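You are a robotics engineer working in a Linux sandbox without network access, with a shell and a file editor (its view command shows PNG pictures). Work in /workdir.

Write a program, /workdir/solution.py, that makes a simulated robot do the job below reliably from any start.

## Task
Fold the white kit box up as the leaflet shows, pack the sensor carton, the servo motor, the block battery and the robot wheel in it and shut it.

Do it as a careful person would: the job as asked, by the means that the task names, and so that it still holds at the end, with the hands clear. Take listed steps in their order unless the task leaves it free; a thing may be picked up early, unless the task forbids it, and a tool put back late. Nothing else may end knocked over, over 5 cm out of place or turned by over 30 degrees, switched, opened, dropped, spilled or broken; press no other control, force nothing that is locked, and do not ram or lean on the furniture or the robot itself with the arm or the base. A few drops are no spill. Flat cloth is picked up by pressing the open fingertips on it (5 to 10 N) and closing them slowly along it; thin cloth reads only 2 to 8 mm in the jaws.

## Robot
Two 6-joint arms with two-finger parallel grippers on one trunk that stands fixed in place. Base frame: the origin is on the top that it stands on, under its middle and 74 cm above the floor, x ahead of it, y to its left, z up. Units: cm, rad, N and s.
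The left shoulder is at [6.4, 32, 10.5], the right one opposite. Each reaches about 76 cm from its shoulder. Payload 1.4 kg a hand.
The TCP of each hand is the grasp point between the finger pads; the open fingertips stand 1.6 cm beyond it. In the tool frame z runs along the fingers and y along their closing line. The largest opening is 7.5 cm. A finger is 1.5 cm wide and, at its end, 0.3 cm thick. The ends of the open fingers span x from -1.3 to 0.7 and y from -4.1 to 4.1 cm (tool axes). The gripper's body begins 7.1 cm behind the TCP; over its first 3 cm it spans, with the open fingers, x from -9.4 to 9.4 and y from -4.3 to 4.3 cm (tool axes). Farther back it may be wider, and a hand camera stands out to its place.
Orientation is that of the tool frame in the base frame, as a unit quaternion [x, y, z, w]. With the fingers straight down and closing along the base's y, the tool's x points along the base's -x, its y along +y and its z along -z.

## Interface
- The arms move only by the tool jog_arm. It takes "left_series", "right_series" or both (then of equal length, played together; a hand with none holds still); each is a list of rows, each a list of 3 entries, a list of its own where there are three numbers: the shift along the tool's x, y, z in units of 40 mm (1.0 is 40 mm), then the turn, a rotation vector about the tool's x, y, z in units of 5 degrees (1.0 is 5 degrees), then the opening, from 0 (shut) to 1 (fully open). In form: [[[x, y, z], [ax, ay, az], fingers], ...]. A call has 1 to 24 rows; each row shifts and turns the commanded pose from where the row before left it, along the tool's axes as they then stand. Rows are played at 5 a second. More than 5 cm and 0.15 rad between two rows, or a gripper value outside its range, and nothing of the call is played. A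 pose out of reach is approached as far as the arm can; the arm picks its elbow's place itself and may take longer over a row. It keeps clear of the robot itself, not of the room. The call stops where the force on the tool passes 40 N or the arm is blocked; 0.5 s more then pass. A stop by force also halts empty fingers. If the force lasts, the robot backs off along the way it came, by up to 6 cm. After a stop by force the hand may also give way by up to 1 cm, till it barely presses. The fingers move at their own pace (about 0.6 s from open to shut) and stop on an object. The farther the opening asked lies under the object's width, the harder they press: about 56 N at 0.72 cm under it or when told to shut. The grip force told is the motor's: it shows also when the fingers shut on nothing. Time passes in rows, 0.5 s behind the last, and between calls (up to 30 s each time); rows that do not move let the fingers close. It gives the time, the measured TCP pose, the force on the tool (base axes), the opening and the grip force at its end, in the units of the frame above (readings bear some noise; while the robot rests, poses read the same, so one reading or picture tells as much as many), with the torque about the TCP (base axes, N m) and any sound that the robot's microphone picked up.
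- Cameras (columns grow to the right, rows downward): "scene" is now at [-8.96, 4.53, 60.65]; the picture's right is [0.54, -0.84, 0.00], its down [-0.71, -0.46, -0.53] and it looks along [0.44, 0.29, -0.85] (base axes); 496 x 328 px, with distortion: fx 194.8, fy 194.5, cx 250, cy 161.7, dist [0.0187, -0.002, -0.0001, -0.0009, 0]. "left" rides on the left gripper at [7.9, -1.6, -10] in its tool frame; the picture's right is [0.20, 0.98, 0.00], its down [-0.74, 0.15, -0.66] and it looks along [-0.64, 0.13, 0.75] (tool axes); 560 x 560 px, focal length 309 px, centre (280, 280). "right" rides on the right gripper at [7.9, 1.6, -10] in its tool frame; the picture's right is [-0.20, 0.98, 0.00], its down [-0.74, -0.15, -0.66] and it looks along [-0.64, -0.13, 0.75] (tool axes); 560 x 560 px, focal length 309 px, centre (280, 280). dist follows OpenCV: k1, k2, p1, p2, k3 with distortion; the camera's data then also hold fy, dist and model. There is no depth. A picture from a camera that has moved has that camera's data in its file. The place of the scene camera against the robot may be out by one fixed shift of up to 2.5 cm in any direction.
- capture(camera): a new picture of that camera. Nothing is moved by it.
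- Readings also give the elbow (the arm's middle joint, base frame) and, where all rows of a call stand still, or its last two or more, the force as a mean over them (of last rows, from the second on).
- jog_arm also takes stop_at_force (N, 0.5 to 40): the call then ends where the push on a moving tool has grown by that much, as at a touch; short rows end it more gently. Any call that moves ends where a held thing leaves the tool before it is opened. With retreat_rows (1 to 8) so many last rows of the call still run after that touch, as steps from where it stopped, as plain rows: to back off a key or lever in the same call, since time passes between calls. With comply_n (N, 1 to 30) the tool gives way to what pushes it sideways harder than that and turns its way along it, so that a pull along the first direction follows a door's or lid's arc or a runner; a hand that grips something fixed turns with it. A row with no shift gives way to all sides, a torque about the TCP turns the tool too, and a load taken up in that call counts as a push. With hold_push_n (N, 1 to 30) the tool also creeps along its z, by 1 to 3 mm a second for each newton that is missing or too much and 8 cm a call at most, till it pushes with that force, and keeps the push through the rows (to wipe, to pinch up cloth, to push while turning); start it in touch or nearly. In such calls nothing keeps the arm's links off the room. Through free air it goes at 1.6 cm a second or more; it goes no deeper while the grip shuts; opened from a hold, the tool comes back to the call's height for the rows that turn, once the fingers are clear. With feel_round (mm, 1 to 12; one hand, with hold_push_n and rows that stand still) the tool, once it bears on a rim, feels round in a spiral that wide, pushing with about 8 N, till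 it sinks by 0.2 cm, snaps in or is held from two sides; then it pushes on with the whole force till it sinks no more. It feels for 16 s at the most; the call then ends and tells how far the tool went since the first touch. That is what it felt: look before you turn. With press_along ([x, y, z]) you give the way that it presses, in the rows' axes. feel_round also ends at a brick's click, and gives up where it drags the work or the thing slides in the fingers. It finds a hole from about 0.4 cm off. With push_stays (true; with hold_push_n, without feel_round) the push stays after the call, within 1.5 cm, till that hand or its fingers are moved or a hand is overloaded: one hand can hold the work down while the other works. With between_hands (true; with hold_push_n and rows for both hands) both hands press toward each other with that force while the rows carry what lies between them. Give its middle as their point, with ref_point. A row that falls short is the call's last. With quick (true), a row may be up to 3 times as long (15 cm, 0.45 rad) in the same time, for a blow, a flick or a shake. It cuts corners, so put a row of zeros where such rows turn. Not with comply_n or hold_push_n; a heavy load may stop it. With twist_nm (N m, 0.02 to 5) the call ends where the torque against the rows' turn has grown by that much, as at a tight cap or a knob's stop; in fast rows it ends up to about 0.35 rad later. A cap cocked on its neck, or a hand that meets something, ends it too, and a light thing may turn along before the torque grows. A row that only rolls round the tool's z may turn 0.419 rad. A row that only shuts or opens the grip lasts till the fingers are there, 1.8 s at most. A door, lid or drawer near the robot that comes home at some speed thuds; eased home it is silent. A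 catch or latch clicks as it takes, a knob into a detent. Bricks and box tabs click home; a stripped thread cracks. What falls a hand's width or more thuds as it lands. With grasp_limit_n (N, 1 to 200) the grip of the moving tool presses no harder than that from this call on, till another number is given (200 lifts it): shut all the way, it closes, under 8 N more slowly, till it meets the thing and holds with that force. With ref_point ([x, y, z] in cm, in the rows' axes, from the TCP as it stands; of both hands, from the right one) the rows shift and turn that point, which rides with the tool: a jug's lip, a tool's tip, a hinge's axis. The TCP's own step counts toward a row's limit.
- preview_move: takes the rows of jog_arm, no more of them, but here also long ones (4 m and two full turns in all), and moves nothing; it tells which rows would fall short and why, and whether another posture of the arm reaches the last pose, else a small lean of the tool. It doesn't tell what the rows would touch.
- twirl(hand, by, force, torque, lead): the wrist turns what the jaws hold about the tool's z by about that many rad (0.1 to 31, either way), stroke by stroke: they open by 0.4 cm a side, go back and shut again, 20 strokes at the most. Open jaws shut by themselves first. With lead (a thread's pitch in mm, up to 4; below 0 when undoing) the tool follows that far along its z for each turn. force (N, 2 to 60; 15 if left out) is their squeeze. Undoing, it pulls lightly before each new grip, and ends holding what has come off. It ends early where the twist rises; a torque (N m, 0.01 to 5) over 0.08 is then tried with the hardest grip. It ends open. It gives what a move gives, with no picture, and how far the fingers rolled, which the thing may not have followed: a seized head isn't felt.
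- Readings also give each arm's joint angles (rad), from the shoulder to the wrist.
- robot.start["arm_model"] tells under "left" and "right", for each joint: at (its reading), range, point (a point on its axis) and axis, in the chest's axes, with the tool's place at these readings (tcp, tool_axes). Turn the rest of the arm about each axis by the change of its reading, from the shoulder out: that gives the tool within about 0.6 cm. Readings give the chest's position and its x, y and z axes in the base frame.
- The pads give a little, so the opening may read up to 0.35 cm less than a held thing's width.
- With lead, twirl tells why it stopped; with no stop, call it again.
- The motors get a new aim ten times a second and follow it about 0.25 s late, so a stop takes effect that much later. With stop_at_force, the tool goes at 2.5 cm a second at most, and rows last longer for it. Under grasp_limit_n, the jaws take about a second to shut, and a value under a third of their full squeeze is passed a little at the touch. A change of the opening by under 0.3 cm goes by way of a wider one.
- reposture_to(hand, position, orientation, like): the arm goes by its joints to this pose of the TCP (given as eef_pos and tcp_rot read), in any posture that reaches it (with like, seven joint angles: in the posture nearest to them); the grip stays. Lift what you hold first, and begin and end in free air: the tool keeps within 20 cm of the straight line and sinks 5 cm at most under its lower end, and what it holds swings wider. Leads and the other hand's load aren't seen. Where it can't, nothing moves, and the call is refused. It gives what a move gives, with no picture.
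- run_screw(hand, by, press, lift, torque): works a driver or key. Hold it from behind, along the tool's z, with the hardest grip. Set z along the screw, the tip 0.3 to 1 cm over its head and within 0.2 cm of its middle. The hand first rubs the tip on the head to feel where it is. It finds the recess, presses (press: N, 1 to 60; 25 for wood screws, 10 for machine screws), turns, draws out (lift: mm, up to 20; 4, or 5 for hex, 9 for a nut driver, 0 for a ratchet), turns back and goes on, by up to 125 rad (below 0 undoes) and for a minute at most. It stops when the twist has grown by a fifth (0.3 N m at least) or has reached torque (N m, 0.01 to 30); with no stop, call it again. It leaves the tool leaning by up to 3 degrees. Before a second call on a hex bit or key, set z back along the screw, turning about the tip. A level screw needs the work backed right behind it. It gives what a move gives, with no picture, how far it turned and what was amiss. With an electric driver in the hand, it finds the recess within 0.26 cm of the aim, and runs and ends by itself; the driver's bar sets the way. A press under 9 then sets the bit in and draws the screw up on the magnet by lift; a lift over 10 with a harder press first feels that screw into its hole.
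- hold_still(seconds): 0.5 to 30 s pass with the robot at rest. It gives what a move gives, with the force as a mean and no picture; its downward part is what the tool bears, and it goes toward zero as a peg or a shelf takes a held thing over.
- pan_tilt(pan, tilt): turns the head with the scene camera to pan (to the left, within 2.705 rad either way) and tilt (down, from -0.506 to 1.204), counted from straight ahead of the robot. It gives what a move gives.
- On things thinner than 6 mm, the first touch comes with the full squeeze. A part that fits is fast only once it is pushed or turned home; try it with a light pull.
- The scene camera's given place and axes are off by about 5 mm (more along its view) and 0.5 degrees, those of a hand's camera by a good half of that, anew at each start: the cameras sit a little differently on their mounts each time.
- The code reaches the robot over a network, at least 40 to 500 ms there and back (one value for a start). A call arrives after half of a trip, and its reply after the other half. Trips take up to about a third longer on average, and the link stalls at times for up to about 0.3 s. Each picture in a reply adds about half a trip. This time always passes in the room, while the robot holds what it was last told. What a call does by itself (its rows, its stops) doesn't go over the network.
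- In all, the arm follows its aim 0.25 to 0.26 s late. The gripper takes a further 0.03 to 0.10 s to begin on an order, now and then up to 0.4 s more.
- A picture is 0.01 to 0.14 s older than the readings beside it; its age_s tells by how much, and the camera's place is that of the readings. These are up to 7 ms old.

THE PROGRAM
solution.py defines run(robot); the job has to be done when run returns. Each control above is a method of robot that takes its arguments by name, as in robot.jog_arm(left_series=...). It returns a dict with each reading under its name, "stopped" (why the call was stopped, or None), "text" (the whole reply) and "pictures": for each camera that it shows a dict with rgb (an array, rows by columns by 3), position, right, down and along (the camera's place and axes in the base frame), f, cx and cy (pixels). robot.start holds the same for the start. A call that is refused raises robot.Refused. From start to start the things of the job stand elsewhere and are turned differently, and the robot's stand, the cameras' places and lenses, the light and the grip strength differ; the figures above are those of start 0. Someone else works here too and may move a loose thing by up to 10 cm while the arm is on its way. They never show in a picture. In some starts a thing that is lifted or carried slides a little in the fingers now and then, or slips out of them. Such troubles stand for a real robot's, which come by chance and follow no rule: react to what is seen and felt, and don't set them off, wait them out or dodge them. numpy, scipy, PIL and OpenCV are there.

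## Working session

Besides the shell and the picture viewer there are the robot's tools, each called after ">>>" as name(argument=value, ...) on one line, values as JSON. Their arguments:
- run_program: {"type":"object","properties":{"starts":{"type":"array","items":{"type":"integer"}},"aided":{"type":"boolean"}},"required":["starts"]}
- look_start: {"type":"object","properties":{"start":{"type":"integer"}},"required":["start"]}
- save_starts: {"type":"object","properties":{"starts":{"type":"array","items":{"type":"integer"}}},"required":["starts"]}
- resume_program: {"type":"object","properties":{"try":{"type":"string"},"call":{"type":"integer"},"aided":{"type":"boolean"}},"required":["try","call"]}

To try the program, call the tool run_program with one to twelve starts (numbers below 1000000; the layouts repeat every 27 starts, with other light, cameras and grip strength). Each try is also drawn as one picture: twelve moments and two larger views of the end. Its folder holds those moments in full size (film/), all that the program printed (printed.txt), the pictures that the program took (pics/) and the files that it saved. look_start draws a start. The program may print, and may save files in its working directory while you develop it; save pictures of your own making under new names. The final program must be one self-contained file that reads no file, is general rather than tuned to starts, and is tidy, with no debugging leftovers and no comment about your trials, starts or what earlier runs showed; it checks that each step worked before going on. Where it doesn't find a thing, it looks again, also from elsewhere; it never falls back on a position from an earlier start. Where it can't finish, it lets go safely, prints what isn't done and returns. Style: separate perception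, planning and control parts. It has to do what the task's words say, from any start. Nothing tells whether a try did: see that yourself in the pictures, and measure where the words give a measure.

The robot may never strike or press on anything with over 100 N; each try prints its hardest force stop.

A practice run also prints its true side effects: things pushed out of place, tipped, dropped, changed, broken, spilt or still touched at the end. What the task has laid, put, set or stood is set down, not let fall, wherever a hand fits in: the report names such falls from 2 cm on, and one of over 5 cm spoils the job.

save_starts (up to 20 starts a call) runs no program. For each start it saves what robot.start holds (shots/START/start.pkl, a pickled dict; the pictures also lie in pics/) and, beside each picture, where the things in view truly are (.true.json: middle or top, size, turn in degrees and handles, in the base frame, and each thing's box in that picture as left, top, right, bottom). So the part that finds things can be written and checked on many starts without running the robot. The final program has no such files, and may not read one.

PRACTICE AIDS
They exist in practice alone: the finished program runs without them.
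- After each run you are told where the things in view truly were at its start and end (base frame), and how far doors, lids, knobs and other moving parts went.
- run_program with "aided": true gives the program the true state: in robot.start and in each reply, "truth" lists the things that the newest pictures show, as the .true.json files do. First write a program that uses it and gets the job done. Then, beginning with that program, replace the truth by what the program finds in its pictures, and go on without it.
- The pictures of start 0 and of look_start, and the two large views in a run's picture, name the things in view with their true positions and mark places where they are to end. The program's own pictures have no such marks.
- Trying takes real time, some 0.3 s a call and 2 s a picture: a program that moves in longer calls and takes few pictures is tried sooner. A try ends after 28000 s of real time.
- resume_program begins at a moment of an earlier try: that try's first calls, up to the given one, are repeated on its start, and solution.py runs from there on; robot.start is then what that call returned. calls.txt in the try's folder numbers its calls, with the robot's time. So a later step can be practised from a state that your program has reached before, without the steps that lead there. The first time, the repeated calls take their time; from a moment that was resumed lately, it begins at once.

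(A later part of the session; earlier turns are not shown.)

```bash
cd /workdir; cat tools/selfcol.py | head -30; cat tools/map.py; cat tools/dry.py | head -60
```

```text
import sys,re,glob; sys.path.insert(0,'/workdir/tools')
from lib import *
def cmd_paths(log):
    """commanded joint poses for each row of each jog call"""
    aim={h:(np.array(log[0][2][h+'_eef_pos']),Rotation.from_quat(log[0][2][h+'_tcp_rot']).as_matrix()) for h in HANDS}; op={h:7.5 for h in HANDS}; prev=log[0][2]
    for i,(n,k,r) in enumerate(log):
        if n!='jog_arm': continue
        N=max(len(k.get(h+'_series',[])) for h in HANDS); rows=[]
        for j in range(N):
            for h in HANDS:
                if h+'_series' in k:
                    s,w,o=k[h+'_series'][j]; p,R=aim[h]; aim[h]=(p+R@np.array(s)*4,R@from_rotvec(np.radians(5)*np.array(w))); op[h]=o*7.5
            rows.append({h:(inverse(h,*aim[h])[0],op[h]) for h in HANDS})
        msg={h:r[key] for h in HANDS for key in r if key.startswith(h) and 'out of reach' in key}
        meas={h:(np.array(r[h+'_eef_pos']),Rotation.from_quat(r[h+'_tcp_rot']).as_matrix()) for h in HANDS}
        yield i,rows,msg,r,k,meas
        for h in HANDS:
            if r['stopped'] or h in msg: aim[h]=meas[h]
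NAMES=['f%d'%(i//2) for i in range(20)]+['h%d'%i for i in range(11)]+['w0','w1']+['fa%d'%i for i in range(6)]+['ua%d'%i for i in range(5)]
if __name__=='__main__':
  for run in sys.argv[1:]:
    log,_=load(run); seen=0
    for i,rows,msg,r,k,meas in cmd_paths(log):
        for h,m in msg.items():
            j=int(re.search(r'row (\d+)',m)[1])-1; row=rows[j]
            a=arm_balls(h,*row[h]); b=arm_balls(OTHER[h],*row[OTHER[h]]); D=np.linalg.norm(a[0][:,None]-b[0],axis=2)-a[1][:,None]-b[1]; u,v=np.unravel_index(D.argmin(),D.shape)
            mast=np.linalg.norm(a[0][:,:2],axis=1)-MAST_RADIUS-a[1]
            if j>0 or 0: print(run[4:],i,h[0],j+1,len(rows),re.sub(r'.*would meet (the )?','',m)[:32],'mut %.1f %s/%s'%(D.min(),NAMES[u],NAMES[v]),'mast %.1f %s'%(mast.min(),NAMES[mast.argmin()]),a[0][mast.argmin()].round(0),'body %.1f'%body_clearance(h,*a))
# usage: map.py lid|front|wings -> worth of tasks over box poses (y>=0 only; mirror for y<0)
import sys; sys.path.insert(0,'/workdir/tools')
from lib import *
def tasks(phase):
    A={k:0. for k in HINGES}; A.update({k:88. for k in WALLS+FRONT_EARS+BACK_EARS})
    if phase=='front': A['inner wall']=18; return [FrontRoll(A,'front wall'),FrontRoll({**A,'front wall':50,'wall top':4,'inner wall':77},'front wall')]
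    A.update({k:90. for k in FRONT_PARTS})
    if phase=='wings': return [EdgeLift(A,('wing',1)),Overbend({**A,('wing',1):20},('wing',1)),EdgeLift(A,('wing',-1)),Overbend({**A,('wing',-1):20},('wing',-1)),EdgeLift(A,'flap'),Overbend({**A,'flap':20},'flap')]
    A.update({k:102. for k in LID_EDGES})
    if phase=='shut': return [LidShut({**A,'back wall':46,'lid':3},'lid')]
    return [LidLift(A,'back wall'),LidSwing({**A,'back wall':17},'back wall'),LidShut({**A,'back wall':46,'lid':3},'lid')]
if __name__=='__main__':
    T=tasks(sys.argv[1]); E=Estimate(); P=Planner(E,Room(E)); E.angles=dict(T[0].angles); t0=time.time()
    YS=eval(sys.argv[3]) if len(sys.argv)>3 else (0,7,14); print('x=18|24|30|36; y=',YS)
    for yaw in eval(sys.argv[2]) if len(sys.argv)>2 else range(-150,181,30):
        print('%4d'%yaw,end=' ')
        for x in eval(sys.argv[4]) if len(sys.argv)>4 else (18,24,30,36):
            for y in YS:
                E.x[36:]=[x,y,np.radians(yaw)]; w=[P.choose(t)[0]-1.5*bool(t.hold_on) for t in T]
                print(''.join('.' if v<-9 else str(int(np.clip((v+1.5)*3.2,0,9))) for v in w),end=' ')
            print('|',end=' ')
        print(flush=True)
    print(time.time()-t0)
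# the whole plan with ideal outcomes and no physics: finds planning dead ends
import sys; sys.path.insert(0,'/workdir/tools')
from lib import *
import traceback
ROOMS=pickle.load(open('/workdir/tools/rooms.pkl','rb'))
class FakeArms(Arms):
    forced=None
    def joints(s,h): return s.goal[h] if hasattr(s,'goal') else Arms.joints(s,h)
    def width(s,h): return s.forced if s.forced else s.opening[h] if hasattr(s,'opening') else 7.5
    def play(s,aims,grip_limit=None):
        for h,p in aims.items(): s.aim[h],s.opening[h]=p[-1]
    def settle(s,*a): pass
    def wait(s,t): pass
class Dry(Job):
    def __init__(s,layout,seed):
        s.R=R=ROOMS[layout]; robot=type('R',(),dict(start=dict(R['start'],time=0)))(); Job.__init__(s,robot); s.arms=FakeArms(robot,s.estimate); s.out=[]; s.rng=np.random.default_rng(seed); s.t0=time.process_time()
        s.estimate.x[:36]=np.r_[Estimate.ARM_SPREAD,Estimate.ARM_SPREAD]*s.rng.normal(size=36); s.estimate.covariance*=.02
    def scan_room(s):
        R=s.R; s.room.furnish(R['edges'],R['kinds']); s.estimate.place_box(R['box'],.1,.01); s.place_tray(R['tray']); L=R['leaflet']; s.room.solids['leaflet']=Solid(L+unit(L-L.mean(0)))
    def calibrate(s,h): pass
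    def check_tray(s,v): pass
    def views_of(s,*a): pass
    def look(s,h):
        s.estimate.angle_spread={k:v and .7 for k,v in s.estimate.angle_spread.items()}; return True
    def steer(s,h,stops): s.follow(h,stops); return stops[-1]
    def lean_on(s,*a): pass
    def roll_front(s,task):
        s.arms.forced=.8
        try: Job.roll_front(s,task)
        finally: s.arms.forced=None
    def latch_front(s,h,p,t):
        r=Job.latch_front(s,h,p,t); s.arms.clicks+=2; return r
    def hand_view(s,h): return None
    def see_part(s,v,n):
        if n in s.packed: return s.on_table(PARTS[n][1]),s.estimate.x[38]+np.pi/2
        c,y=s.R['parts'].get(n,(s.R['tray'],0)); return np.array([*c[:2],.4]),np.radians(y)
    def overlook(s,*a): Job.overlook(s,*a); return True
    def take(s,h,p,o):
        s.arms.forced=p.across(o[0])-.1
        try: return Job.take(s,h,p,o)
        finally: s.arms.forced=None
    def note(s,tag,hand=None):
        if tag.startswith('=='): w=tag.split(); s.out.append(w[1][:5]+':'+''.join(x.strip("(',)")[:2] for x in w[2:]))
        elif tag=='ready' and s.choice: s.out[-1]+='[%.1f]'%s.choice[0]
        elif tag.startswith('goal'): s.out.append('\n   >'+' '.join(tag[5:].replace('. ',' ').split()))
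        elif tag.startswith('BLOCK'): s.out.append('\n   !!'+tag[8:])
        if time.process_time()-s.t0>700: raise Failed('cpu')
def one(a):
    d=Dry(*a)
    try: d.carry_out()
    except Exception: d.out.append(traceback.format_exc(limit=-3))
    print('L%d/%d cpu %.0f moves %d: %s'%(*a,time.process_time()-d.t0,sum(o.startswith('\n   >') for o in d.out),' '.join(d.out)),flush=True)
if __name__=='__main__':
    import multiprocessing as mp
    seed=int(sys.argv[2]); mp.Pool(int(sys.argv[1])).map(one,[(int(l),seed) for l in sys.argv[3:]] or [(l,seed) for l in sorted(ROOMS)],1)
```

```bash
cd /workdir; cat > /tmp/e1.py <<'EOF'
import sys; sys.path.insert(0,'/workdir/tools')
from ed import *
P='/workdir/src/c_shapes.py'
cut(P,'class LidShut(LidSwing):','class Slide(Task):','''class LidShut(LidSwing):
    """Swings the lid on till the hand that holds a side down has to make way; the push ends plumb, so that the box does not skid then."""

    hold_clears, least_worth = LID_PARTS, -0.9
    options = [(cost, (blades, 0.75 * v, *leans)) for cost, (blades, v, *leans) in LidSwing.options if blades % 180 == 0]

    @staticmethod
    def due(angles, name, tries):
        return angles['back wall'] + angles['lid'] < 171

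    def __init__(self, angles, name):
        super().__init__(angles, name, max(angles['back wall'] + angles['lid'], self.HELD_TILL))
        self.outcome = {'back wall': (87, 3), 'lid': (92, 6), 'flap': (88, 4)}
        self.hold_on = WALLS if self.start < self.HELD_TILL else ()

    def sequel(self, hand, option):
        return self.follow_up(LidPress, hand, *option[:2])

    def at(self, total, option, **how):
        stop, plumb = super().at(total, option, **how), np.interp(total, (120, 138), (0, 1))
        return stop.but(force=(1 - plumb) * stop.force - plumb * 1.5 * np.linalg.norm(stop.force) * Z)

    def legs(self, *option):
        return [self.approach(option), self.arc(self.start, self.end, option, force=2.2)]


class Tucking(Task):
    """What both hands go by while the flap is tucked in. The flap holds the lid shut by its spring, so it is bent no farther than it has to be."""

    EDGE_HEIGHT, TUCKED, ENTERED = 7.0, 105, 9

    def __init__(self, angles, hand, v):
        super().__init__(angles, 'lid')
        self.hands, self.v, self.flap = (hand,), v, min(angles['flap'], 85)
        self.still = self.lifted(self.flap)

    def ajar(self, tilt, flap):
        return {**self.angles, 'back wall': 88, 'lid': 92 - tilt, 'flap': flap}

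    @staticmethod
    def flap_edge(angles):
        R, t = placement('flap', angles)
        return R @ [-27.48, 0, 0] + t

    def lifted(self, flap):
        """The state in which the flap, bent so far, has its edge well above the front wall."""
        tilts = np.arange(0, 41, 5)
        return self.ajar(np.interp(self.EDGE_HEIGHT, [self.flap_edge(self.ajar(tilt, flap))[2] for tilt in tilts], tilts), flap)

    @functools.cached_property
    def course(self):
        """The states of the box, each with the push on the flap and that on the lid: as the flap is folded in, and as it goes down."""
        folding = [(self.lifted(flap), np.interp(flap, (self.flap, 88), (0.5, 7))) for flap in np.linspace(self.flap, self.TUCKED, 14)]
        folding = [(angles, push, 4.5 + 0.3 * push) for angles, push in folding + [(folding[-1][0], push) for push in (8, 9)]]
        top = 92 - folding[-1][0]['lid']
        return folding, [(self.ajar(tilt, self.TUCKED), 8.5, min(8 + 1.5 * (top - tilt), 14)) for tilt in np.linspace(top, self.ENTERED, 12)]


class LidPress(Tucking):
    """The hand straddles the lid's hinge: one finger keeps the lid down, the other keeps the back wall from springing back."""

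    SPAN = 6.3

    def __init__(self, angles, hand, blades, v):
        super().__init__(angles, hand, v)
        self.blades, self.options = turn(Z, np.radians(blades)) @ Y, [(abs(across) / 80, (across,)) for across in (-18, 0, 18, 33)]

    def sequel(self, hand, option):
        tuck = self.follow_up(FlapTuck, OTHER[hand], self.v, option)
        _, _, folding, entering, *_ = self.legs(*option)
        tuck.partner = folding[::5] + entering[3::4]
        return tuck

    def legs(self, across):
        def at(angles, push=-1.0, down=0.0, opening=self.SPAN):
            lean = np.radians(np.interp(92 - angles['lid'], (0, 29), (20, 38)))
            axes = turn(Y, -lean) @ hanging(self.blades, -across * self.blades)
            stop = tip_on('lid', angles, (-17.03, self.v), axes, opening=opening, finger=int(np.sign(axes[0, 1])))
            drop = self.SPAN * np.sin(lean) * Z
            return stop.but(place=stop.place - drop, point=stop.point - drop @ axes, force=(1.1 + 1.1 * push) * X - down * Z)

        entered, shut = self.ajar(self.ENTERED, 90), self.ajar(-2, 90)
        free = at(self.ajar(8, 90), opening=FULL_OPENING).shifted(-0.4 * X)
        return [[at(self.still, down=4, opening=FULL_OPENING)], [at(self.still, down=4)] * 2 + [at(self.still, 0, 4.5)],
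                *([at(*step) for step in leg] for leg in self.course), [at(entered, push, 12) for push in (6, 4, 3)],
                through([at(entered, 3, 12), at(shut, 3, 16)], 0.2), through([at(shut, 3, 16), at(shut, 0, 3), at(shut)], 0.2) + [free, free, free.shifted(3 * Z - 9 * X)]]


class FlapTuck(Tucking):
    """The flat of the shut fingers folds the flap in till they meet the lid's edge, and guides it down behind the front wall."""

    HEIGHT = 5.9
    options = [(abs(across - 15) / 80, (blades, across)) for blades in (1, -1) for across in (-5, 5, 15, 30)]

    def __init__(self, angles, hand, v, _):
        super().__init__(angles, hand, v)

    def legs(self, blades, across):
        def at(angles, push, lift=0.0):
            return Stop((self.flap_edge(angles)[0] + 0.4, self.v, self.HEIGHT), axes, 0.0, force=(-push, 0, lift))

        axes, (folding, entering) = turn(Y, np.radians(3)) @ hanging(blades * Y, -across * blades * Y), self.course
        ready, tucked = at(self.still, 0).shifted(1.4 * X), folding[-1][0]
        off = at(tucked, 0).shifted(0.6 * X)
        return [[from_above(ready.shifted(X), 9.5), ready], [at(angles, push) for angles, push, _ in folding],
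                [at(tucked, push, min(down - 8, 2.5)) for _, push, down in entering],
                [at(tucked, 6), at(tucked, 3), off, off.shifted(2.5 * X + Z), from_above(ready.shifted(X), 9.5)]]


''')
sub(P,"""    hold_clears, slack, dwell, sequel, retry_cost, crosswise = tuple(PANELS), 0.0, 0, None, 0.1, False
""","""    hold_clears, slack, dwell, sequel, partner, retry_cost, crosswise = tuple(PANELS), 0.0, 0, None, (), 0.1, False
""")
sub(P,"""        self.name, self.outcome = name, {}
""","""        self.name, self.outcome, self.sequels = name, {}, {}
""")
sub(P,"""    @property
    def after(self):""","""    def follow_up(self, kind, *arguments):
        \"\"\"The task of this kind that goes on from here without a break.\"\"\"
        if arguments not in self.sequels:
            self.sequels[arguments] = kind(self.angles, *arguments)
        return self.sequels[arguments]

    @property
    def after(self):""")
sub(P,"return FrontLatch(self.angles, hand, *option[:2], option[3])","return self.follow_up(FrontLatch, hand, *option[:2])")
sub(P,"""    def __init__(self, angles, hand, blades, v, across):
        super().__init__({**angles, **dict.fromkeys(FRONT_PARTS, 90)}, 'wall top')
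        self.still, self.near, self.hands, self.key = {}, HALF_LENGTH * X, (hand,), (hand, blades, v)
        self.options = [(abs(lean - across) / 80, (blades, v, lean)) for lean in (-40, -30, -15, 0, 15, 30, 40)]
""","""    def __init__(self, angles, hand, blades, v, across=0):
        super().__init__({**angles, **dict.fromkeys(FRONT_PARTS, 90)}, 'wall top')
        self.still, self.near, self.hands = {}, HALF_LENGTH * X, (hand,)
        self.options = [(abs(lean - across) / 80, (blades, v, lean)) for lean in (-40, -30, -15, 0, 15, 30, 40)]
""")
sub(P,'''    """Takes a panel that is off the table far past upright, so that it springs back to about upright."""

    @staticmethod
    def due(angles, name, tries):
        upright = 70 if name in WALLS else (96 if name == 'flap' else 90) - 2 * max(tries - 2, 0)
        return angles[name] < upright and free_to_bend(angles, name)
''','''    """Takes a panel that is off the table far past upright, so that it springs back to about upright.

    The flap is only brought upright: it has to keep its spring.
    """

    @staticmethod
    def due(angles, name, tries):
        least = 70 if name in WALLS else (34 if name == 'flap' else 90) - 2 * max(tries - 2, 0)
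        return angles[name] < least and free_to_bend(angles, name)
''')
sub(P,"""        self.end, rest, self.hold_on, self.dwell = (139, 83, ('bottom',), 22) if name in WALLS else (172, 102, ('lid',), 12)
        self.outcome = {name: (rest, 12),""","""        self.end, self.rest, self.dwell = (139, 83, 22) if name in WALLS else (86, 44, 0) if name == 'flap' else (172, 102, 12)
        self.hold_on = ('bottom' if name in WALLS else 'lid',)
        self.outcome = {name: (self.rest, 12),""")
sub(P,"np.linspace((self.end, 0.7), (85, 0), 6)[1:]]","np.linspace((self.end, 0.7), (min(self.rest + 2, 85), 0), 6)[1:]]")
sub(P,"at(start), at(70, gap=0.8)","at(start), at(min(self.rest - 3, 70), gap=0.8).shifted(2 * (self.rest < 60) * self.out)")
P='/workdir/src/c_zplanner.py'
sub(P,"""        stops, ends = [stop for *_, path in paths for stop in path], np.cumsum([len(path) for *_, path in paths])
        tcp, axes, opening, force = (np.array([getattr(stop, key) for stop in stops]) for key in ('tcp', 'axes', 'opening', 'force'))
        panels, found = raised_panels([task.still]), []
        for hand in task.hands:
            q, margin = self.reach(hand, tcp, axes, force)
""","""        ends, (*poses, opening) = np.cumsum([len(path) for *_, path in paths]), columns([stop for *_, path in paths for stop in path])
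        panels, found = raised_panels([task.still]), []
        for hand in task.hands:
            (q, margin), other = self.reach(hand, *poses), self.filled(OTHER[hand], task.partner)
""")
sub(P,"mutual_clearance(balls, PARKED_BALLS[OTHER[hand]]).min() > ARMS_APART):","mutual_clearance(balls, other).min() > ARMS_APART):")
sub(P,"""    def ways(self, task):""","""    def filled(self, hand, stops):
        \"\"\"The balls that an arm fills at these stops and at their aims; with no stops, as it is parked.\"\"\"
        if not stops:
            return PARKED_BALLS[hand]
        *poses, opening = columns(stops)
        centres, radii = arm_balls(hand, self.reach(hand, *poses)[0], opening)
        return centres.reshape(-1, 3), np.tile(radii, 2 * len(stops))

    def ways(self, task):""")
sub(P,"""            worths = {key: self.choose(sequel)[0] for key, sequel in {sequel.key: sequel for sequel in sequels}.items()}
            ways = sorted(((way[0] + min(worths[sequel.key] - 2, 0) / 2, *way[1:]) for way, sequel in zip(ways, sequels)
                           if np.isfinite(worths[sequel.key])), key=lambda way: -way[0])""","""            worths = {sequel: self.choose(sequel)[0] - self.ENOUGH * bool(sequel.hold_on) for sequel in set(sequels)}
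            ways = sorted(((way[0] + min(worths[sequel] - 0.5, 0) / 2, *way[1:]) for way, sequel in zip(ways, sequels)
                           if np.isfinite(worths[sequel])), key=lambda way: -way[0])""")
P='/workdir/src/c_plan.py'
sub(P,"""# Balls that fill a finger""","""def columns(stops):
    return [np.array([getattr(stop, key) for stop in stops]) for key in ('tcp', 'axes', 'force', 'opening')]


# Balls that fill a finger""")
P='/workdir/src/e_job.py'
sub(P,"pinch = self.latch_front(hand, pinch, task.sequel(hand, option))","pinch = self.latch_front(hand, pinch, FrontLatch(task.angles, hand, *option[:2], option[3]))")
cut(P,'    def shut_lid(self, task):','    def perform(self, task):','''    def option_for(self, task):
        choice = self.planner.choose(task)[1]
        if choice is None:
            raise Changed('the hands do not reach it')
        return choice[1]

    def shut_lid(self, task):
        """One hand swings the lid down and backs it, the other tucks the flap in; then the first presses the lid home."""
        hand, (arc,) = self.begin(task)
        other, press = OTHER[hand], task.sequel(hand, self.choice[2])
        option = self.option_for(press)
        tuck, (lower, backing, folding, entering, keeping, home, leave) = press.sequel(hand, option), press.legs(*option)
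        approach, fold_in, guide, away = tuck.legs(*self.option_for(tuck))
        self.follow(hand, arc)
        self.arms.wait(task.dwell)
        self.note('bent', hand)
        self.expect({name: (task.swung(task.end)[name], 6) for name in task.hinges})
        self.park(other)
        self.follow(hand, between(arc[-1], lower[0], 0.5) + backing)
        self.note('backing', hand)
        self.expect({name: (press.still[name], 5) for name in task.hinges})
        self.holding[hand] = backing[-1]
        self.fly(other, approach[0])
        self.look(other)
        self.glide(other, approach)
        self.arms.settle(other)
        self.follow(other, between(approach[-1], fold_in[0], 0.7))
        self.note('at flap', other)
        for mine, others in ((folding, fold_in), (entering, guide), (keeping, away)):
            self.arms.follow({hand: self.on_box(mine), other: self.on_box(others)})
            self.note('tuck', hand)
            self.note('tuck', other)
        self.follow(hand, home)
        self.note('pressed', hand)
        self.arms.wait(15)
        del self.holding[hand]
        self.end(hand, leave, task.outcome)

''')
sub(P,"""        for name, (angle, spread) in expected.items():
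            self.estimate.expect(name, angle, spread)
        self.survey(hand, expected)""","""        self.expect(expected)
        self.survey(hand, expected)""")
sub(P,"""    def end(self, hand, leave, expected):""","""    def expect(self, expected):
        for name, (angle, spread) in expected.items():
            self.estimate.expect(name, angle, spread)

    def end(self, hand, leave, expected):""")
sub('/workdir/tools/map.py',"A.update({k:102. for k in LID_EDGES})","A.update({k:102. for k in LID_EDGES}); A['flap']=44.")
EOF
python3 /tmp/e1.py; python3 tools/map.py shut "(-150,-120,-90,-60,-30,30,60,90,120,150)"
```

```text
x=18|24|30|36; y= (0, 7, 14)
-150 . . . | . . . | . . . | . . . | 
-120 . . . | . . . | . . . | . . . | 
 -90 . . . | . . . | . . . | . . . | 
 -60 . . . | . . . | . . . | . . . | 
 -30 . . . | . . . | . . . | . . . | 
  30 . . . | . . . | . . . | . . . | 
  60 . . . | . . . | . . . | . . . | 
  90 . . . | . . . | . . . | . . . | 
 120 . . . | . . . | . . . | . . . | 
 150 . . . | . . . | . . . | . . . | 
2.915738821029663
```

```bash
cd /workdir; cat > /tmp/w1.py <<'EOF'
import sys; sys.path.insert(0,'/workdir/tools')
from map import *
from selfcol import NAMES
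T=tasks('shut')[0]; E=Estimate(); P=Planner(E,Room(E)); E.angles=dict(T.angles)
d=type('D',(),dict(planner=P,room=P.room))
for pose in ([24,0,90],[24,0,60],[30,0,90],[24,0,120]):
    E.x[36:]=[*pose[:2],np.radians(pose[2])]; print(pose)
    ways=P.ways(T); print([(round(w[0],1),w[1],w[2]) for w in ways[:4]])
    w=ways[0]; pr=T.sequel(w[1],w[2]); pw=P.ways(pr); print([(round(w[0],1),w[1],w[2]) for w in pw])
    if not pw: why(d,pr); continue
    tk=pr.sequel(pw[0][1],pw[0][2]); why(d,tk,2)
    other=P.filled(pw[0][1],tk.partner); h=tk.hands[0]
    for cost,o,path in tk.paths:
        *poses,op=columns(path); q,m=P.reach(h,*poses)
        if m.min()<.3: continue
        c,r=arm_balls(h,q,op); D=np.linalg.norm(c[...,None,:]-other[0],axis=-1)-r[:,None]-other[1]; i=np.unravel_index(D.argmin(),D.shape); n=len(r)
        print(o,round(m.min(),1),'mut',round(D.min(),1),i[:2],NAMES[i[2]],divmod(i[3]//n,len(tk.partner)),NAMES[i[3]%n],'true',D[0,:,:,:len(other[1])//2].min().round(1),'noblade',D[:,:,12:].reshape(2,len(path),n-12,-1,n)[...,12:].min().round(1))
EOF
python3 /tmp/w1.py
```

```text
[24, 0, 90]
[]Traceback (most recent call last):
  File "/tmp/w1.py", line 9, in <module>
    w=ways[0]; pr=T.sequel(w[1],w[2]); pw=P.ways(pr); print([(round(w[0],1),w[1],w[2]) for w in pw])
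      ~~~~^^^
IndexError: list index out of range
```

```bash
cd /workdir; sed -i 's/    w=ways\[0\]; pr/    if not ways: why(d,T); continue\n    w=ways[0]; pr/' /tmp/w1.py; python3 /tmp/w1.py; mv src src_new; cp -r old/src_046 src; python3 tools/map.py shut "(-150,-120,-90,-60,-30,0,30,60,90,120,150,180)"; rm -r src; mv src_new src
```

```text
[24, 0, 90]
[]
-0.4 right (180, -3.0, 30, 0) [(2.1, 0), (6.4, 0), (5.0, 1), (-0.4, 3)] 11 [ 0.03 -0.13  1.93  1.32  1.05  0.04]
-0.4 right (180, 0.0, 30, 0) [(1.9, 0), (6.4, 0), (3.3, 1), (-0.4, 3)] 11 [ 0.04 -0.25  2.03  1.34  1.05  0.05]
-0.4 right (180, 3.0, 30, 0) [(1.6, 0), (6.4, 0), (2.1, 1), (-0.4, 3)] 11 [ 0.05 -0.37  2.11  1.38  1.05  0.05]
[24, 0, 60]
[]
-0.4 right (0, -3.0, 30, 0) [(2.6, 0), (6.4, 0), (0.4, 1), (-0.4, 3)] 11 [ 0.91 -1.01  2.35  1.28  1.5  -1.69]
-0.4 right (0, 0.0, 30, 0) [(2.5, 0), (6.4, 0), (0.5, 1), (-0.4, 3)] 11 [ 1.41 -0.99  2.35  1.29  1.75 -1.25]
-0.4 right (0, 3.0, 30, 0) [(2.3, 0), (6.4, 0), (0.7, 1), (-0.4, 3)] 11 [ 1.78 -0.89  2.33  1.3   1.91 -0.91]
[30, 0, 90]
[]
-0.4 right (180, -3.0, 30, 0) [(2.1, 0), (6.4, 0), (8.2, 0), (-0.4, 3)] 11 [0.03 0.09 1.71 1.32 1.05 0.03]
-0.4 right (180, 0.0, 30, 0) [(2.2, 0), (6.4, 0), (6.8, 1), (-0.4, 3)] 11 [ 0.03 -0.02  1.83  1.32  1.05  0.04]
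-0.4 right (180, 3.0, 30, 0) [(2.1, 0), (6.4, 0), (5.0, 1), (-0.4, 3)] 11 [ 0.03 -0.13  1.93  1.32  1.05  0.04]
[24, 0, 120]
[]
-0.4 right (180, 3.0, 30, 0) [(-0.4, 0), (6.4, 0), (6.6, 2), (-0.4, 3)] 11 [ 0.14  0.27  1.5   1.58  1.09 -0.43]
-0.6 right (180, -3.0, 30, 18) [(3.1, 0), (6.4, 0), (9.8, 2), (-0.6, 3)] 11 [ 0.14  0.16  1.65  1.22  0.97 -0.35]
-0.6 right (180, 0.0, 30, 0) [(-0.6, 0), (6.4, 0), (7.8, 0), (-0.4, 3)] 11 [ 0.17  0.38  1.36  1.6   1.08 -0.4 ]
x=18|24|30|36; y= (0, 7, 14)
-150 . . . | . . . | . . . | . . . | 
-120 . . . | . . . | . . . | . . . | 
 -90 . . . | . . . | . . . | . . . | 
 -60 . . . | . . . | . . . | . . . | 
 -30 . . . | . . . | . . . | . . . | 
   0 . . . | . . . | . . . | . . . | 
  30 . . . | . . . | . . . | . . . | 
  60 . . . | . . . | . . . | . . . | 
  90 . . . | . . . | . . . | . . . | 
 120 . . . | . . . | . . . | . . . | 
 150 . . . | . . . | . . . | . . . | 
 180 . . . | . . . | . . . | . . . | 
10.82447338104248
```

```bash
cd /workdir; cat > /tmp/e2.py <<'EOF'
import sys; sys.path.insert(0,'/workdir/tools')
from ed import *
P='/workdir/src/c_shapes.py'
sub(P,"self.still = self.angles if self.start < 60 else {**angles, 'back wall': 0, 'lid': 0}","self.still = {**angles, 'flap': 100} if self.start < 60 else {**angles, 'back wall': 0, 'lid': 0}")
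EOF
python3 /tmp/e2.py; python3 /tmp/w1.py;  python3 tools/map.py shut "(-150,-120,-90,-60,-30,0,30,60,90,120,150,180)"
```

```text
[24, 0, 90]
[(np.float64(1.1), 'right', (180, 0.0, 30, 0)), (np.float64(0.7), 'right', (180, -3.0, 30, 0)), (np.float64(0.7), 'right', (180, 3.0, 30, 0)), (np.float64(0.4), 'right', (180, 0.0, 42, 0))]
[(1.5, 'right', (0,)), (1.3, 'right', (18,)), (np.float64(1.2), 'right', (-18,)), (1.1, 'right', (33,))]
3.0 left (-1, 5) [(3.7, 0), (6.4, 0), (8.5, 7), (3.0, 0)] 16 [ 0.71 -0.02  1.89  1.17  1.59  0.71]
3.0 left (-1, 15) [(4.7, 0), (6.4, 0), (6.7, 13), (3.0, 6)] 16 [ 0.79 -0.14  2.    1.06  1.72  0.78]
(-1, -5) 2.5 mut 0.0 (np.int64(1), np.int64(7)) w0 (np.int64(1), np.int64(6)) w0 true 1.5 noblade 0.0
(-1, 5) 3.7 mut 0.4 (np.int64(1), np.int64(9)) f0 (np.int64(1), np.int64(3)) f0 true 1.6 noblade 1.0
(-1, 15) 4.7 mut -0.0 (np.int64(1), np.int64(7)) f0 (np.int64(1), np.int64(3)) f0 true 3.2 noblade 1.4
(-1, 30) 5.6 mut -0.4 (np.int64(1), np.int64(7)) f0 (np.int64(1), np.int64(3)) f0 true 4.3 noblade 2.1
[24, 0, 60]
[(np.float64(0.3), 'right', (0, 0.0, 30, 0)), (np.float64(0.3), 'right', (180, -3.0, 30, 0)), (np.float64(0.2), 'right', (180, 0.0, 30, 0)), (np.float64(0.0), 'right', (0, 3.0, 30, 0))]
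[(1.5, 'right', (0,)), (1.3, 'right', (18,))]
3.0 left (-1, 5) [(3.3, 0), (6.4, 0), (11.2, 0), (3.0, 0)] 16 [0.67 0.23 1.62 1.2  1.53 0.15]
3.0 left (-1, 15) [(5.3, 0), (6.4, 0), (10.4, 7), (3.0, 6)] 16 [0.68 0.06 1.81 1.01 1.56 0.17]
(-1, -5) 1.3 mut 1.6 (np.int64(1), np.int64(9)) f1 (np.int64(1), np.int64(3)) f0 true 4.1 noblade 2.0
(-1, 5) 3.3 mut 1.3 (np.int64(1), np.int64(7)) f1 (np.int64(1), np.int64(3)) f0 true 3.7 noblade 1.9
(-1, 15) 5.3 mut 1.1 (np.int64(1), np.int64(7)) f1 (np.int64(1), np.int64(3)) f0 true 3.6 noblade 1.5
(-1, 30) 7.3 mut 0.7 (np.int64(1), np.int64(7)) f1 (np.int64(1), np.int64(3)) f0 true 3.3 noblade 1.4
[30, 0, 90]
[(np.float64(1.1), 'right', (180, 0.0, 30, 0)), (np.float64(0.7), 'right', (180, -3.0, 30, 0)), (np.float64(0.7), 'right', (180, 3.0, 30, 0)), (np.float64(0.6), 'right', (180, 0.0, 30, 18))]
[(1.5, 'right', (0,)), (1.3, 'right', (18,)), (np.float64(1.2), 'right', (-18,)), (1.1, 'right', (33,))]
3.0 left (-1, 5) [(3.5, 0), (6.4, 0), (14.3, 7), (3.0, 0)] 16 [0.59 0.17 1.69 1.18 1.58 0.59]
3.0 left (-1, 15) [(5.0, 0), (6.4, 0), (12.5, 7), (3.0, 6)] 16 [0.65 0.03 1.84 1.03 1.69 0.64]
(-1, -5) 2.0 mut 0.7 (np.int64(1), np.int64(9)) f0 (np.int64(1), np.int64(3)) f0 true 2.7 noblade 0.8
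(-1, 5) 3.5 mut 0.5 (np.int64(1), np.int64(7)) f0 (np.int64(1), np.int64(3)) f0 true 2.8 noblade 1.5
(-1, 15) 5.0 mut 0.2 (np.int64(1), np.int64(7)) f0 (np.int64(1), np.int64(3)) f0 true 3.9 noblade 1.5
(-1, 30) 5.8 mut -0.0 (np.int64(1), np.int64(7)) f0 (np.int64(1), np.int64(6)) f3 true 4.3 noblade 2.1
[24, 0, 120]
[(np.float64(0.6), 'right', (180, 0.0, 30, 18)), (np.float64(0.2), 'right', (180, 3.0, 30, 18)), (np.float64(0.2), 'right', (180, -3.0, 30, 18)), (np.float64(0.1), 'right', (180, 0.0, 42, 18))]
[(1.5, 'right', (0,)), (1.3, 'right', (18,)), (1.1, 'right', (33,))]
3.0 left (1, 5) [(3.1, 0), (6.4, 0), (7.3, 1), (3.0, 0)] 16 [ 1.15 -0.18  2.03  1.23  1.49 -1.47]
3.0 left (-1, 5) [(3.1, 0), (6.4, 0), (4.8, 0), (3.0, 0)] 16 [ 0.9  -0.17  2.03  1.22  1.65  1.42]
(1, -5) 3.1 mut -0.8 (np.int64(1), np.int64(8)) f0 (np.int64(1), np.int64(3)) f0 true 4.1 noblade 1.7
(1, 5) 3.1 mut -0.9 (np.int64(1), np.int64(7)) f0 (np.int64(1), np.int64(6)) f3 true 3.7 noblade 1.0
(1, 15) 2.8 mut -1.1 (np.int64(1), np.int64(9)) f1 (np.int64(1), np.int64(6)) f9 true 3.6 noblade 0.8
(1, 30) 1.9 mut -0.8 (np.int64(1), np.int64(7)) f3 (np.int64(1), np.int64(6)) f8 true 3.3 noblade 0.4
(-1, -5) 3.1 mut -0.4 (np.int64(1), np.int64(7)) f0 (np.int64(1), np.int64(6)) f3 true 3.3 noblade 1.0
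(-1, 5) 3.1 mut -0.9 (np.int64(1), np.int64(9)) f1 (np.int64(1), np.int64(6)) f9 true 3.1 noblade 0.4
(-1, 15) 2.9 mut -1.0 (np.int64(1), np.int64(8)) f0 (np.int64(1), np.int64(6)) f3 true 3.9 noblade 1.1
(-1, 30) 2.1 mut -0.7 (np.int64(1), np.int64(8)) f0 (np.int64(1), np.int64(3)) f0 true 4.3 noblade 1.7
x=18|24|30|36; y= (0, 7, 14)
-150 . . . | . . . | . . . | . . . | 
-120 . . . | . . . | . . . | . . . | 
 -90 1 . . | 2 0 . | 0 0 . | 5 2 . | 
 -60 . . . | 0 . . | . . . | . . . | 
 -30 . . . | . . . | 0 . . | . . . | 
   0 . . . | . . . | . . . | . . . | 
  30 . . . | . . . | 0 2 . | . 0 . | 
  60 . 0 . | 0 1 . | . 1 2 | . . 5 | 
  90 1 3 0 | 2 1 . | 0 2 2 | 5 4 0 | 
 120 . . 1 | . 0 2 | . 1 1 | . . 2 | 
 150 . . . | . . . | . . . | . . . | 
 180 . . . | . . . | . . . | . . . | 
24.823889017105103
```

```bash
cd /workdir; cat > exp/sc.py <<'EOF'

def main(d):
    import sys; sys.stdout=open('out.txt','w',1)
    rng=np.random.default_rng(1); d.E.x[36:]=[24,19,0.2]; out=[]
    d.arms.travel('left',[np.array([-1.3,-.1,1.3,1.2,1.57,-1.3])*[np.sign(-d.arms.goal['left'][0]),1,1,1,1,np.sign(-d.arms.goal['left'][5])],PARKED],0.0); d.park('right')
    def pose(c,s):
        return np.array(c)+rng.uniform(-1,1,3)*s, hanging(level(rng.uniform(0,360)),rng.uniform(0,45)*level(rng.uniform(0,360)))
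    for k in range(14):
        while True:
            p,R=pose((27,-4,17),(3,3,0)); q,m=inverse('right',p,R)
            if m>.15 and body_clearance('right',*arm_balls('right',q,7.5))>3 and mutual_clearance(arm_balls('right',q,7.5),PARKED_BALLS['left'])>6: break
        op=rng.choice([0,6.3]); d.go_to('right',q,op); d.arms.wait(.5); qr=d.arms.joints('right'); B=arm_balls('right',qr,op); n=0
        a,A=forward('left',d.arms.aim['left'])
        for _ in range(30000):
            p2,R2=pose(p,(12,12,4) if n%2 else (5,5,3)); q2,m=inverse('left',p2,R2)
            if m<.15: continue
            c,r=arm_balls('left',q2,0.); D=np.linalg.norm(c[:,None]-B[0],axis=2)-r[:,None]-B[1]; i,j=np.unravel_index(D.argmin(),D.shape)
            if not 0<D.min()<1.5 or n%2==0 and min(i,j)>=20: continue
            w=unit(c[i]-B[0][j]); P=p2+np.outer(np.linspace(4,-2.9,24),w); Q,m=inverse('left',P,np.array([R2]*24))
            if m.min()<.05 or body_clearance('left',*arm_balls('left',Q,0.)).min()<2: continue
            T=np.linspace(0,1,15); rv=to_rotvec(R2@A.T); Q0,m=inverse('left',a+np.outer(T,P[0]-a),np.array([from_rotvec(t*rv)@A for t in T]))
            if m.min()<.03 or mutual_clearance(arm_balls('left',Q0,0.),B).min()<3: continue
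            rows=[[((P[0]-a)@A/4).tolist(),(to_rotvec(A.T@R2)/np.radians(5)).tolist(),0.]]+[[((P[1]-P[0])@R2/4).tolist(),[0,0,0],0.]]*23
            t=d.robot.r.preview_move(left_series=rows)['text']; out.append((qr,op,Q,t))
            if len(out)<4: print(t[:900])
            n+=1
            if n>=16: break
    pickle.dump(out,open('sc.pkl','wb'))
EOF
./mk.sh exp/sc.py
```

```text
(no output)
```

>>> run_program(starts=[0], aided=true)

```text
start 0: the program ran to its end; ended at 98 s after 222 calls; force stops 0; side effects: none; picture: runs/048_start0/film.png
truly, at the start (base frame, cm): white kit box middle [24.1, 19.1, 0.2], turned 101.0 degrees; sensor carton middle [23.0, 60.2, 1.3], turned 58.0 degrees; white kit box inside top [23.9, 19.1, 0.3], turned 101.0 degrees; servo motor middle [30.1, 55.0, 1.4], turned 49.0 degrees; block battery middle [24.9, 47.9, 1.3], turned 60.0 degrees; robot wheel middle [18.0, 52.9, 1.3], turned 54.0 degrees; kit tray middle [23.9, 54.0, 0.6], turned 54.0 degrees; white kit box right back ear middle [13.2, 27.6, 0.2], turned to 0.0 degrees (shut 90.0, open 0.0); white kit box right side middle [22.0, 29.4, 0.2], turned to -0.0 degrees (shut 90.0, open 0.0); white kit box right front ear middle [31.0, 31.3, 0.2], turned to -0.0 degrees (shut 90.0, open 0.0); white kit box right lid wing middle [4.7, 24.9, 0.2], turned to 0.0 degrees (shut 90.0, open 0.0); kit box leaflet middle [-21.9, 35.2, 13.3], turned 84.0 degrees; white kit box left front ear middle [35.2, 10.7, 0.2], turned to -0.0 degrees (shut 90.0, open 0.0); white kit box left side middle [26.2, 8.8, 0.2], turned to -0.0 degrees (shut 90.0, open 0.0); white kit box left back ear middle [17.4, 7.1, 0.2], turned to 0.0 degrees (shut 90.0, open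 0.0)
truly, at the end (base frame, cm): white kit box middle [24.1, 19.1, 0.2], turned 101.0 degrees; sensor carton middle [23.0, 60.2, 1.3], turned 58.0 degrees; white kit box inside top [23.9, 19.1, 0.3], turned 101.0 degrees; servo motor middle [30.1, 55.0, 1.4], turned 49.0 degrees; block battery middle [24.9, 47.9, 1.3], turned 60.0 degrees; robot wheel middle [18.0, 52.9, 1.3], turned 54.0 degrees; white kit box right front ear middle [31.0, 31.3, 0.2], turned to -0.0 degrees (shut 90.0, open 0.0); white kit box left side middle [26.2, 8.8, 0.2], turned to -0.0 degrees (shut 90.0, open 0.0); white kit box left back ear middle [17.4, 7.1, 0.2], turned to 0.0 degrees (shut 90.0, open 0.0); white kit box inner wall middle [38.1, 22.0, 0.2], turned to -0.0 degrees (shut 90.0, open 0.0); white kit box wall top middle [35.6, 21.5, 0.2], turned to -0.0 degrees (shut 90.0, open 0.0); white kit box left front ear middle [35.2, 10.7, 0.2], turned to -0.0 degrees (shut 90.0, open 0.0); white kit box front wall middle [32.9, 20.9, 0.2], turned to -0.0 degrees (shut 90.0, open 0.0); white kit box right side middle [22.0, 29.4, 0.2], turned to -0.0 degrees (shut 90.0, open 0.0); white kit box left lid wing middle [8.5, 6.3, 0.2], turned to 0.0 degrees (shut 90.0, open 0.0); white kit box back wall middle [15.2, 17.3, 0.2], turned to -0.0 degrees (shut 90.0, open 0.0)
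truly, parts that move: white kit box right back ear turns from 90 (shut) to 0 (open) degrees: 0 at the start, 0 to 0 on the way, 0 at the end; white kit box right side turns from 90 (shut) to 0 (open) degrees: -0 at the start, -0 to -0 on the way, -0 at the end; white kit box right front ear turns from 90 (shut) to 0 (open) degrees: -0 at the start, -0 to -0 on the way, -0 at the end; white kit box right lid wing turns from 90 (shut) to 0 (open) degrees: 0 at the start, 0 to 0 on the way, 0 at the end; white kit box left front ear turns from 90 (shut) to 0 (open) degrees: -0 at the start, -0 to -0 on the way, -0 at the end; white kit box left side turns from 90 (shut) to 0 (open) degrees: -0 at the start, -0 to -0 on the way, -0 at the end; white kit box left back ear turns from 90 (shut) to 0 (open) degrees: 0 at the start, 0 to 0 on the way, 0 at the end; white kit box inner wall turns from 90 (shut) to 0 (open) degrees: -0 at the start, -0 to -0 on the way, -0 at the end
```

```bash
cd /workdir; cat runs/048_start0/out.txt | cut -c1-700 | head -12; cat > /tmp/sc.py <<'EOF'
import sys,re; sys.path.insert(0,'/workdir/tools')
from lib import *
from selfcol import NAMES
out=pickle.load(open('/workdir/runs/048_start0/sc.pkl','rb')); res=collections.defaultdict(list)
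for qr,op,Q,t in out:
    m=re.search(r'rows? (\d+)',t); k=int(m[1])-1 if m and 'other arm' in t else 23
    c,r=arm_balls('left',Q[k],0.); B=arm_balls('right',qr,op); D=np.linalg.norm(c[:,None]-B[0],axis=2)-r[:,None]-B[1]; i,j=np.unravel_index(D.argmin(),D.shape)
    g=lambda i:'blade' if i<12 else 'base' if i<20 else 'rail' if i<26 else NAMES[i]
    res[tuple(sorted((g(i),g(j))))].append(round(D.min(),1) if 'other arm' in t else -9)
for k,v in sorted(res.items()): print(k,' '.join('%.1f'%x for x in sorted(v)))
EOF
python3 /tmp/sc.py
```

```text
every row is in reach
every row is in reach
every row is in reach
('base', 'base') -9.0 -9.0 -9.0 -9.0 -9.0 -9.0 -9.0 -9.0 -9.0 -9.0 -9.0 -9.0 -9.0 -9.0 -9.0 -9.0 -9.0 -2.7 -2.1
('base', 'blade') -9.0 -9.0 -9.0 -9.0 -9.0 -9.0 -9.0 -9.0 -2.3
('base', 'h10') -9.0 -9.0 -9.0 -9.0 -9.0 -9.0 -9.0 -9.0 -9.0
('base', 'h9') -9.0 -9.0 -9.0 -2.1
('base', 'rail') -9.0 -9.0 -9.0 -9.0 -9.0 -9.0 -9.0 -9.0 -9.0 -9.0 -9.0 -9.0 -9.0 -9.0 -9.0 -9.0 -9.0 -9.0 -9.0 -9.0 -9.0 -9.0 -9.0 -9.0 -9.0 -9.0 -9.0 -9.0 -9.0 -9.0 -9.0 -9.0 -9.0 -9.0 -9.0 -9.0 -9.0 -9.0 -9.0 -9.0 -9.0 -9.0 -9.0 -9.0 -9.0 -2.8 -2.5 -1.6 -1.5 -1.4 -1.4
('blade', 'blade') -9.0 -9.0 -9.0 -9.0 -9.0 -9.0 -9.0 -9.0 -9.0 -9.0 -9.0 -9.0 -9.0 -9.0 -9.0 -9.0 -9.0 -9.0 -9.0 -9.0 -9.0 -9.0 -9.0 -9.0 -9.0 -9.0 -9.0 -9.0 -9.0 -9.0
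('blade', 'h10') -9.0
('blade', 'rail') -9.0 -9.0 -9.0 -9.0
('fa2', 'w0') -2.3
('h10', 'h10') -9.0 -9.0 -9.0 -9.0 -9.0 -9.0
('h10', 'h6') -9.0 -9.0 -2.7 -1.7
('h10', 'h7') -2.0
('h10', 'h9') -9.0
('h10', 'rail') -9.0 -9.0 -9.0 -9.0 -9.0 -9.0 -9.0 -9.0 -9.0 -9.0 -9.0 -9.0 -9.0 -9.0 -9.0 -9.0 -9.0 -9.0 -9.0
('h10', 'w0') -9.0 -1.8 -1.8 -1.7 -1.6 -1.4 -1.3 -1.1
('h7', 'w0') -2.2
('rail', 'rail') -9.0 -9.0 -9.0 -9.0 -9.0 -9.0 -9.0 -9.0
('rail', 'w0') -1.5 -1.2
('w0', 'w0') -2.8 -2.6 -2.4 -2.4 -1.8 -1.7 -1.5 -1.2 -0.9 -0.8
('w0', 'w1') -9.0 -1.9 -1.4 -1.1
```

```bash
cd /workdir; cat > /tmp/e3.py <<'EOF'
import sys; sys.path.insert(0,'/workdir/tools')
from ed import *
P='/workdir/src/c_plan.py'
sub(P,"""ARMS_APART = 1.3
""",'''ARMS_APART = 1.3


def occupied(centres, radii):
    """All balls that count toward the other arm, given those at an arm's stops and those at its aims."""
    (true, aimed), fingers = centres, 2 * len(FINGER_BALLS)
    return np.vstack([*true, *aimed[:, fingers:]]), np.r_[np.tile(radii, len(true)), np.tile(radii[fingers:] - 0.7, len(aimed))]
''')
P='/workdir/src/c_zplanner.py'
sub(P,"""        centres, radii = arm_balls(hand, self.reach(hand, *poses)[0], opening)
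        return centres.reshape(-1, 3), np.tile(radii, 2 * len(stops))
""","""        return occupied(*arm_balls(hand, self.reach(hand, *poses)[0], opening))
""")
sub(P,"""                    balls = np.vstack(centres[:, ::2]), radii
                    if safety > self.LEAST and (task.hold_on or mutual_clearance(balls, other).min() > ARMS_APART):
""","""                    balls = np.vstack(centres[:, ::-2]), radii
                    if safety > self.LEAST and (task.hold_on or mutual_clearance(occupied(centres[:, ::-2], radii), other) > ARMS_APART):
""")
EOF
python3 /tmp/e3.py;  python3 tools/map.py shut "(-150,-120,-90,-60,-30,0,30,60,90,120,150,180)"
```

```text
x=18|24|30|36; y= (0, 7, 14)
-150 . . . | . . . | . . . | . . . | 
-120 2 2 . | 2 2 . | 2 1 . | 3 . . | 
 -90 2 . . | 2 0 . | 0 0 0 | 5 3 3 | 
 -60 . . . | 0 . . | 2 0 . | 0 1 2 | 
 -30 . . . | . . . | 2 0 . | 3 5 . | 
   0 . . . | . . . | . . . | . . . | 
  30 . . . | . . . | 2 2 . | 3 4 4 | 
  60 . 0 . | 0 1 . | 2 2 2 | 0 1 5 | 
  90 2 3 0 | 2 1 . | 0 2 2 | 5 4 0 | 
 120 2 3 1 | 2 2 2 | 2 2 1 | 3 3 2 | 
 150 . 1 . | . . . | . . . | . . . | 
 180 . . . | . . . | . . . | . . . | 
16.53598952293396
```

```bash
cd /workdir; cat > exp/p7.py <<'EOF'
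import numpy as np
def items(box):
    a=np.radians(box[2]-90); R=np.array([[np.cos(a),-np.sin(a)],[np.sin(a),np.cos(a)]])
    return {n:(*(np.array(box[:2])+R@PARTS[n][1]),box[2]) for n in PARTS}
BOX=(26,0,180)
ANG={'right side':88,'left side':88,'right front ear':90,'left front ear':90,'right back ear':88,'left back ear':88,'front wall':90,'wall top':90,'inner wall':90,'right lid wing':100,'left lid wing':100,'lid flap':42,'back wall':45}
SIM=dict(box=BOX,items=items(BOX),angles=ANG,catch=False,mu_c=.42,mu_f=.45,mu_t=.45)
def main(d):
    d.park_both(); d.CONTACTS=0.8; d.SHOW=('bent','backing','at flap','tuck','pressed','left'); d.VIEW=(90,5,(0,0,8),36)
    d.survey=lambda *a: None
    t=LidShut(d.angles,'lid'); d.shut_lid(t); print('flap max',np.degrees(d.sim.hi[d.sim.hn.index('lid flap')]).round(), {k:round(d.sim.angles()[k]) for k in ('back wall','lid','lid flap')})
EOF
time python3 mim/go.py exp/p7.py | cut -c1-330
```

```text
--- {} None
holds   t8 [ 2.7 -7.3  5.3] F[  1.   1. -19.] w-0.13 FW=90 WT=90 IW=90 BW=40 FL=42 S+=91 fe+=90 be+=88 W+=100 S-=91 fe-=90 be-=88 W-=100 box [-0.2  0.1 -0. ] [ 0.  0. -0.] | l side/l f1 0 3
ready   t12 [0.9 r 180 0.0 30 0] hold [ 4.2  -8.15] lean 47 BW=43 | 
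bent    t20 [-0.5  1.8  9.6] F[ 2.  0. -4.] w-0.12 BW=72 LID=6 box [10.7  0.2 -0. ] [-0.  0.  0.] | lid flap/r f1 3 1
backing t29 [-5.6  0.5  3.7] F[ 2.  0. -1.] w6.30 BW=52 LID=2 FL=44 box [12.9  0.3 -0. ] [0. 0. 1.] | 
at flap t35 [ 8.6 -0.1  5.9] F[ 0. -0. -0.] w-0.12  | 
tuck    t40 [-2.9 -0.3  5.2] F[1. 0. 1.] w6.29 BW=62 box [9.4 0.1 0.4] [-3. -0.  1.] | 
tuck    t40 [ 1.1 -1.6  7.3] F[-1.  0. -0.] w-0.12  box [9.4 0.1 0.4] [-3. -0.  1.] | 
tuck    t42 [-3.6  0.   1.4] F[ 1.  0. -2.] w6.29 LID=3 box [10.9 -0.2 -0. ] [-0.  0.  1.] | 
tuck    t42 [ 1.  -1.8  7.5] F[-1.  0.  1.] w-0.12  box [10.9 -0.2 -0. ] [-0.  0.  1.] | 
tuck    t44 [-4.5  0.2  1.2] F[-2.  0. -1.] w6.28 BW=59 box [10.9 -0.2  0. ] [-0.  0.  1.] | 
tuck    t44 [11.2 -0.1  9.7] F[0. 1. 2.] w-0.12  box [10.9 -0.2  0. ] [-0.  0.  1.] | 
pressed t46 [-5.1  0.3  0.9] F[-0.  0. -8.] w6.27  box [11.2 -0.3  0. ] [-0.  0.  1.] | 
left    t49 [-14.1  -0.2   7.3] F[-1.  1.  1.] w7.50 BW=44 LID=0 box [11.3 -0.3 -0. ] [0. 0. 1.] | 
flap max 92.0 {'back wall': 44, 'lid': 0, 'lid flap': 44}
real	0m8.720s
user	0m8.553s
sys	0m0.117s
```

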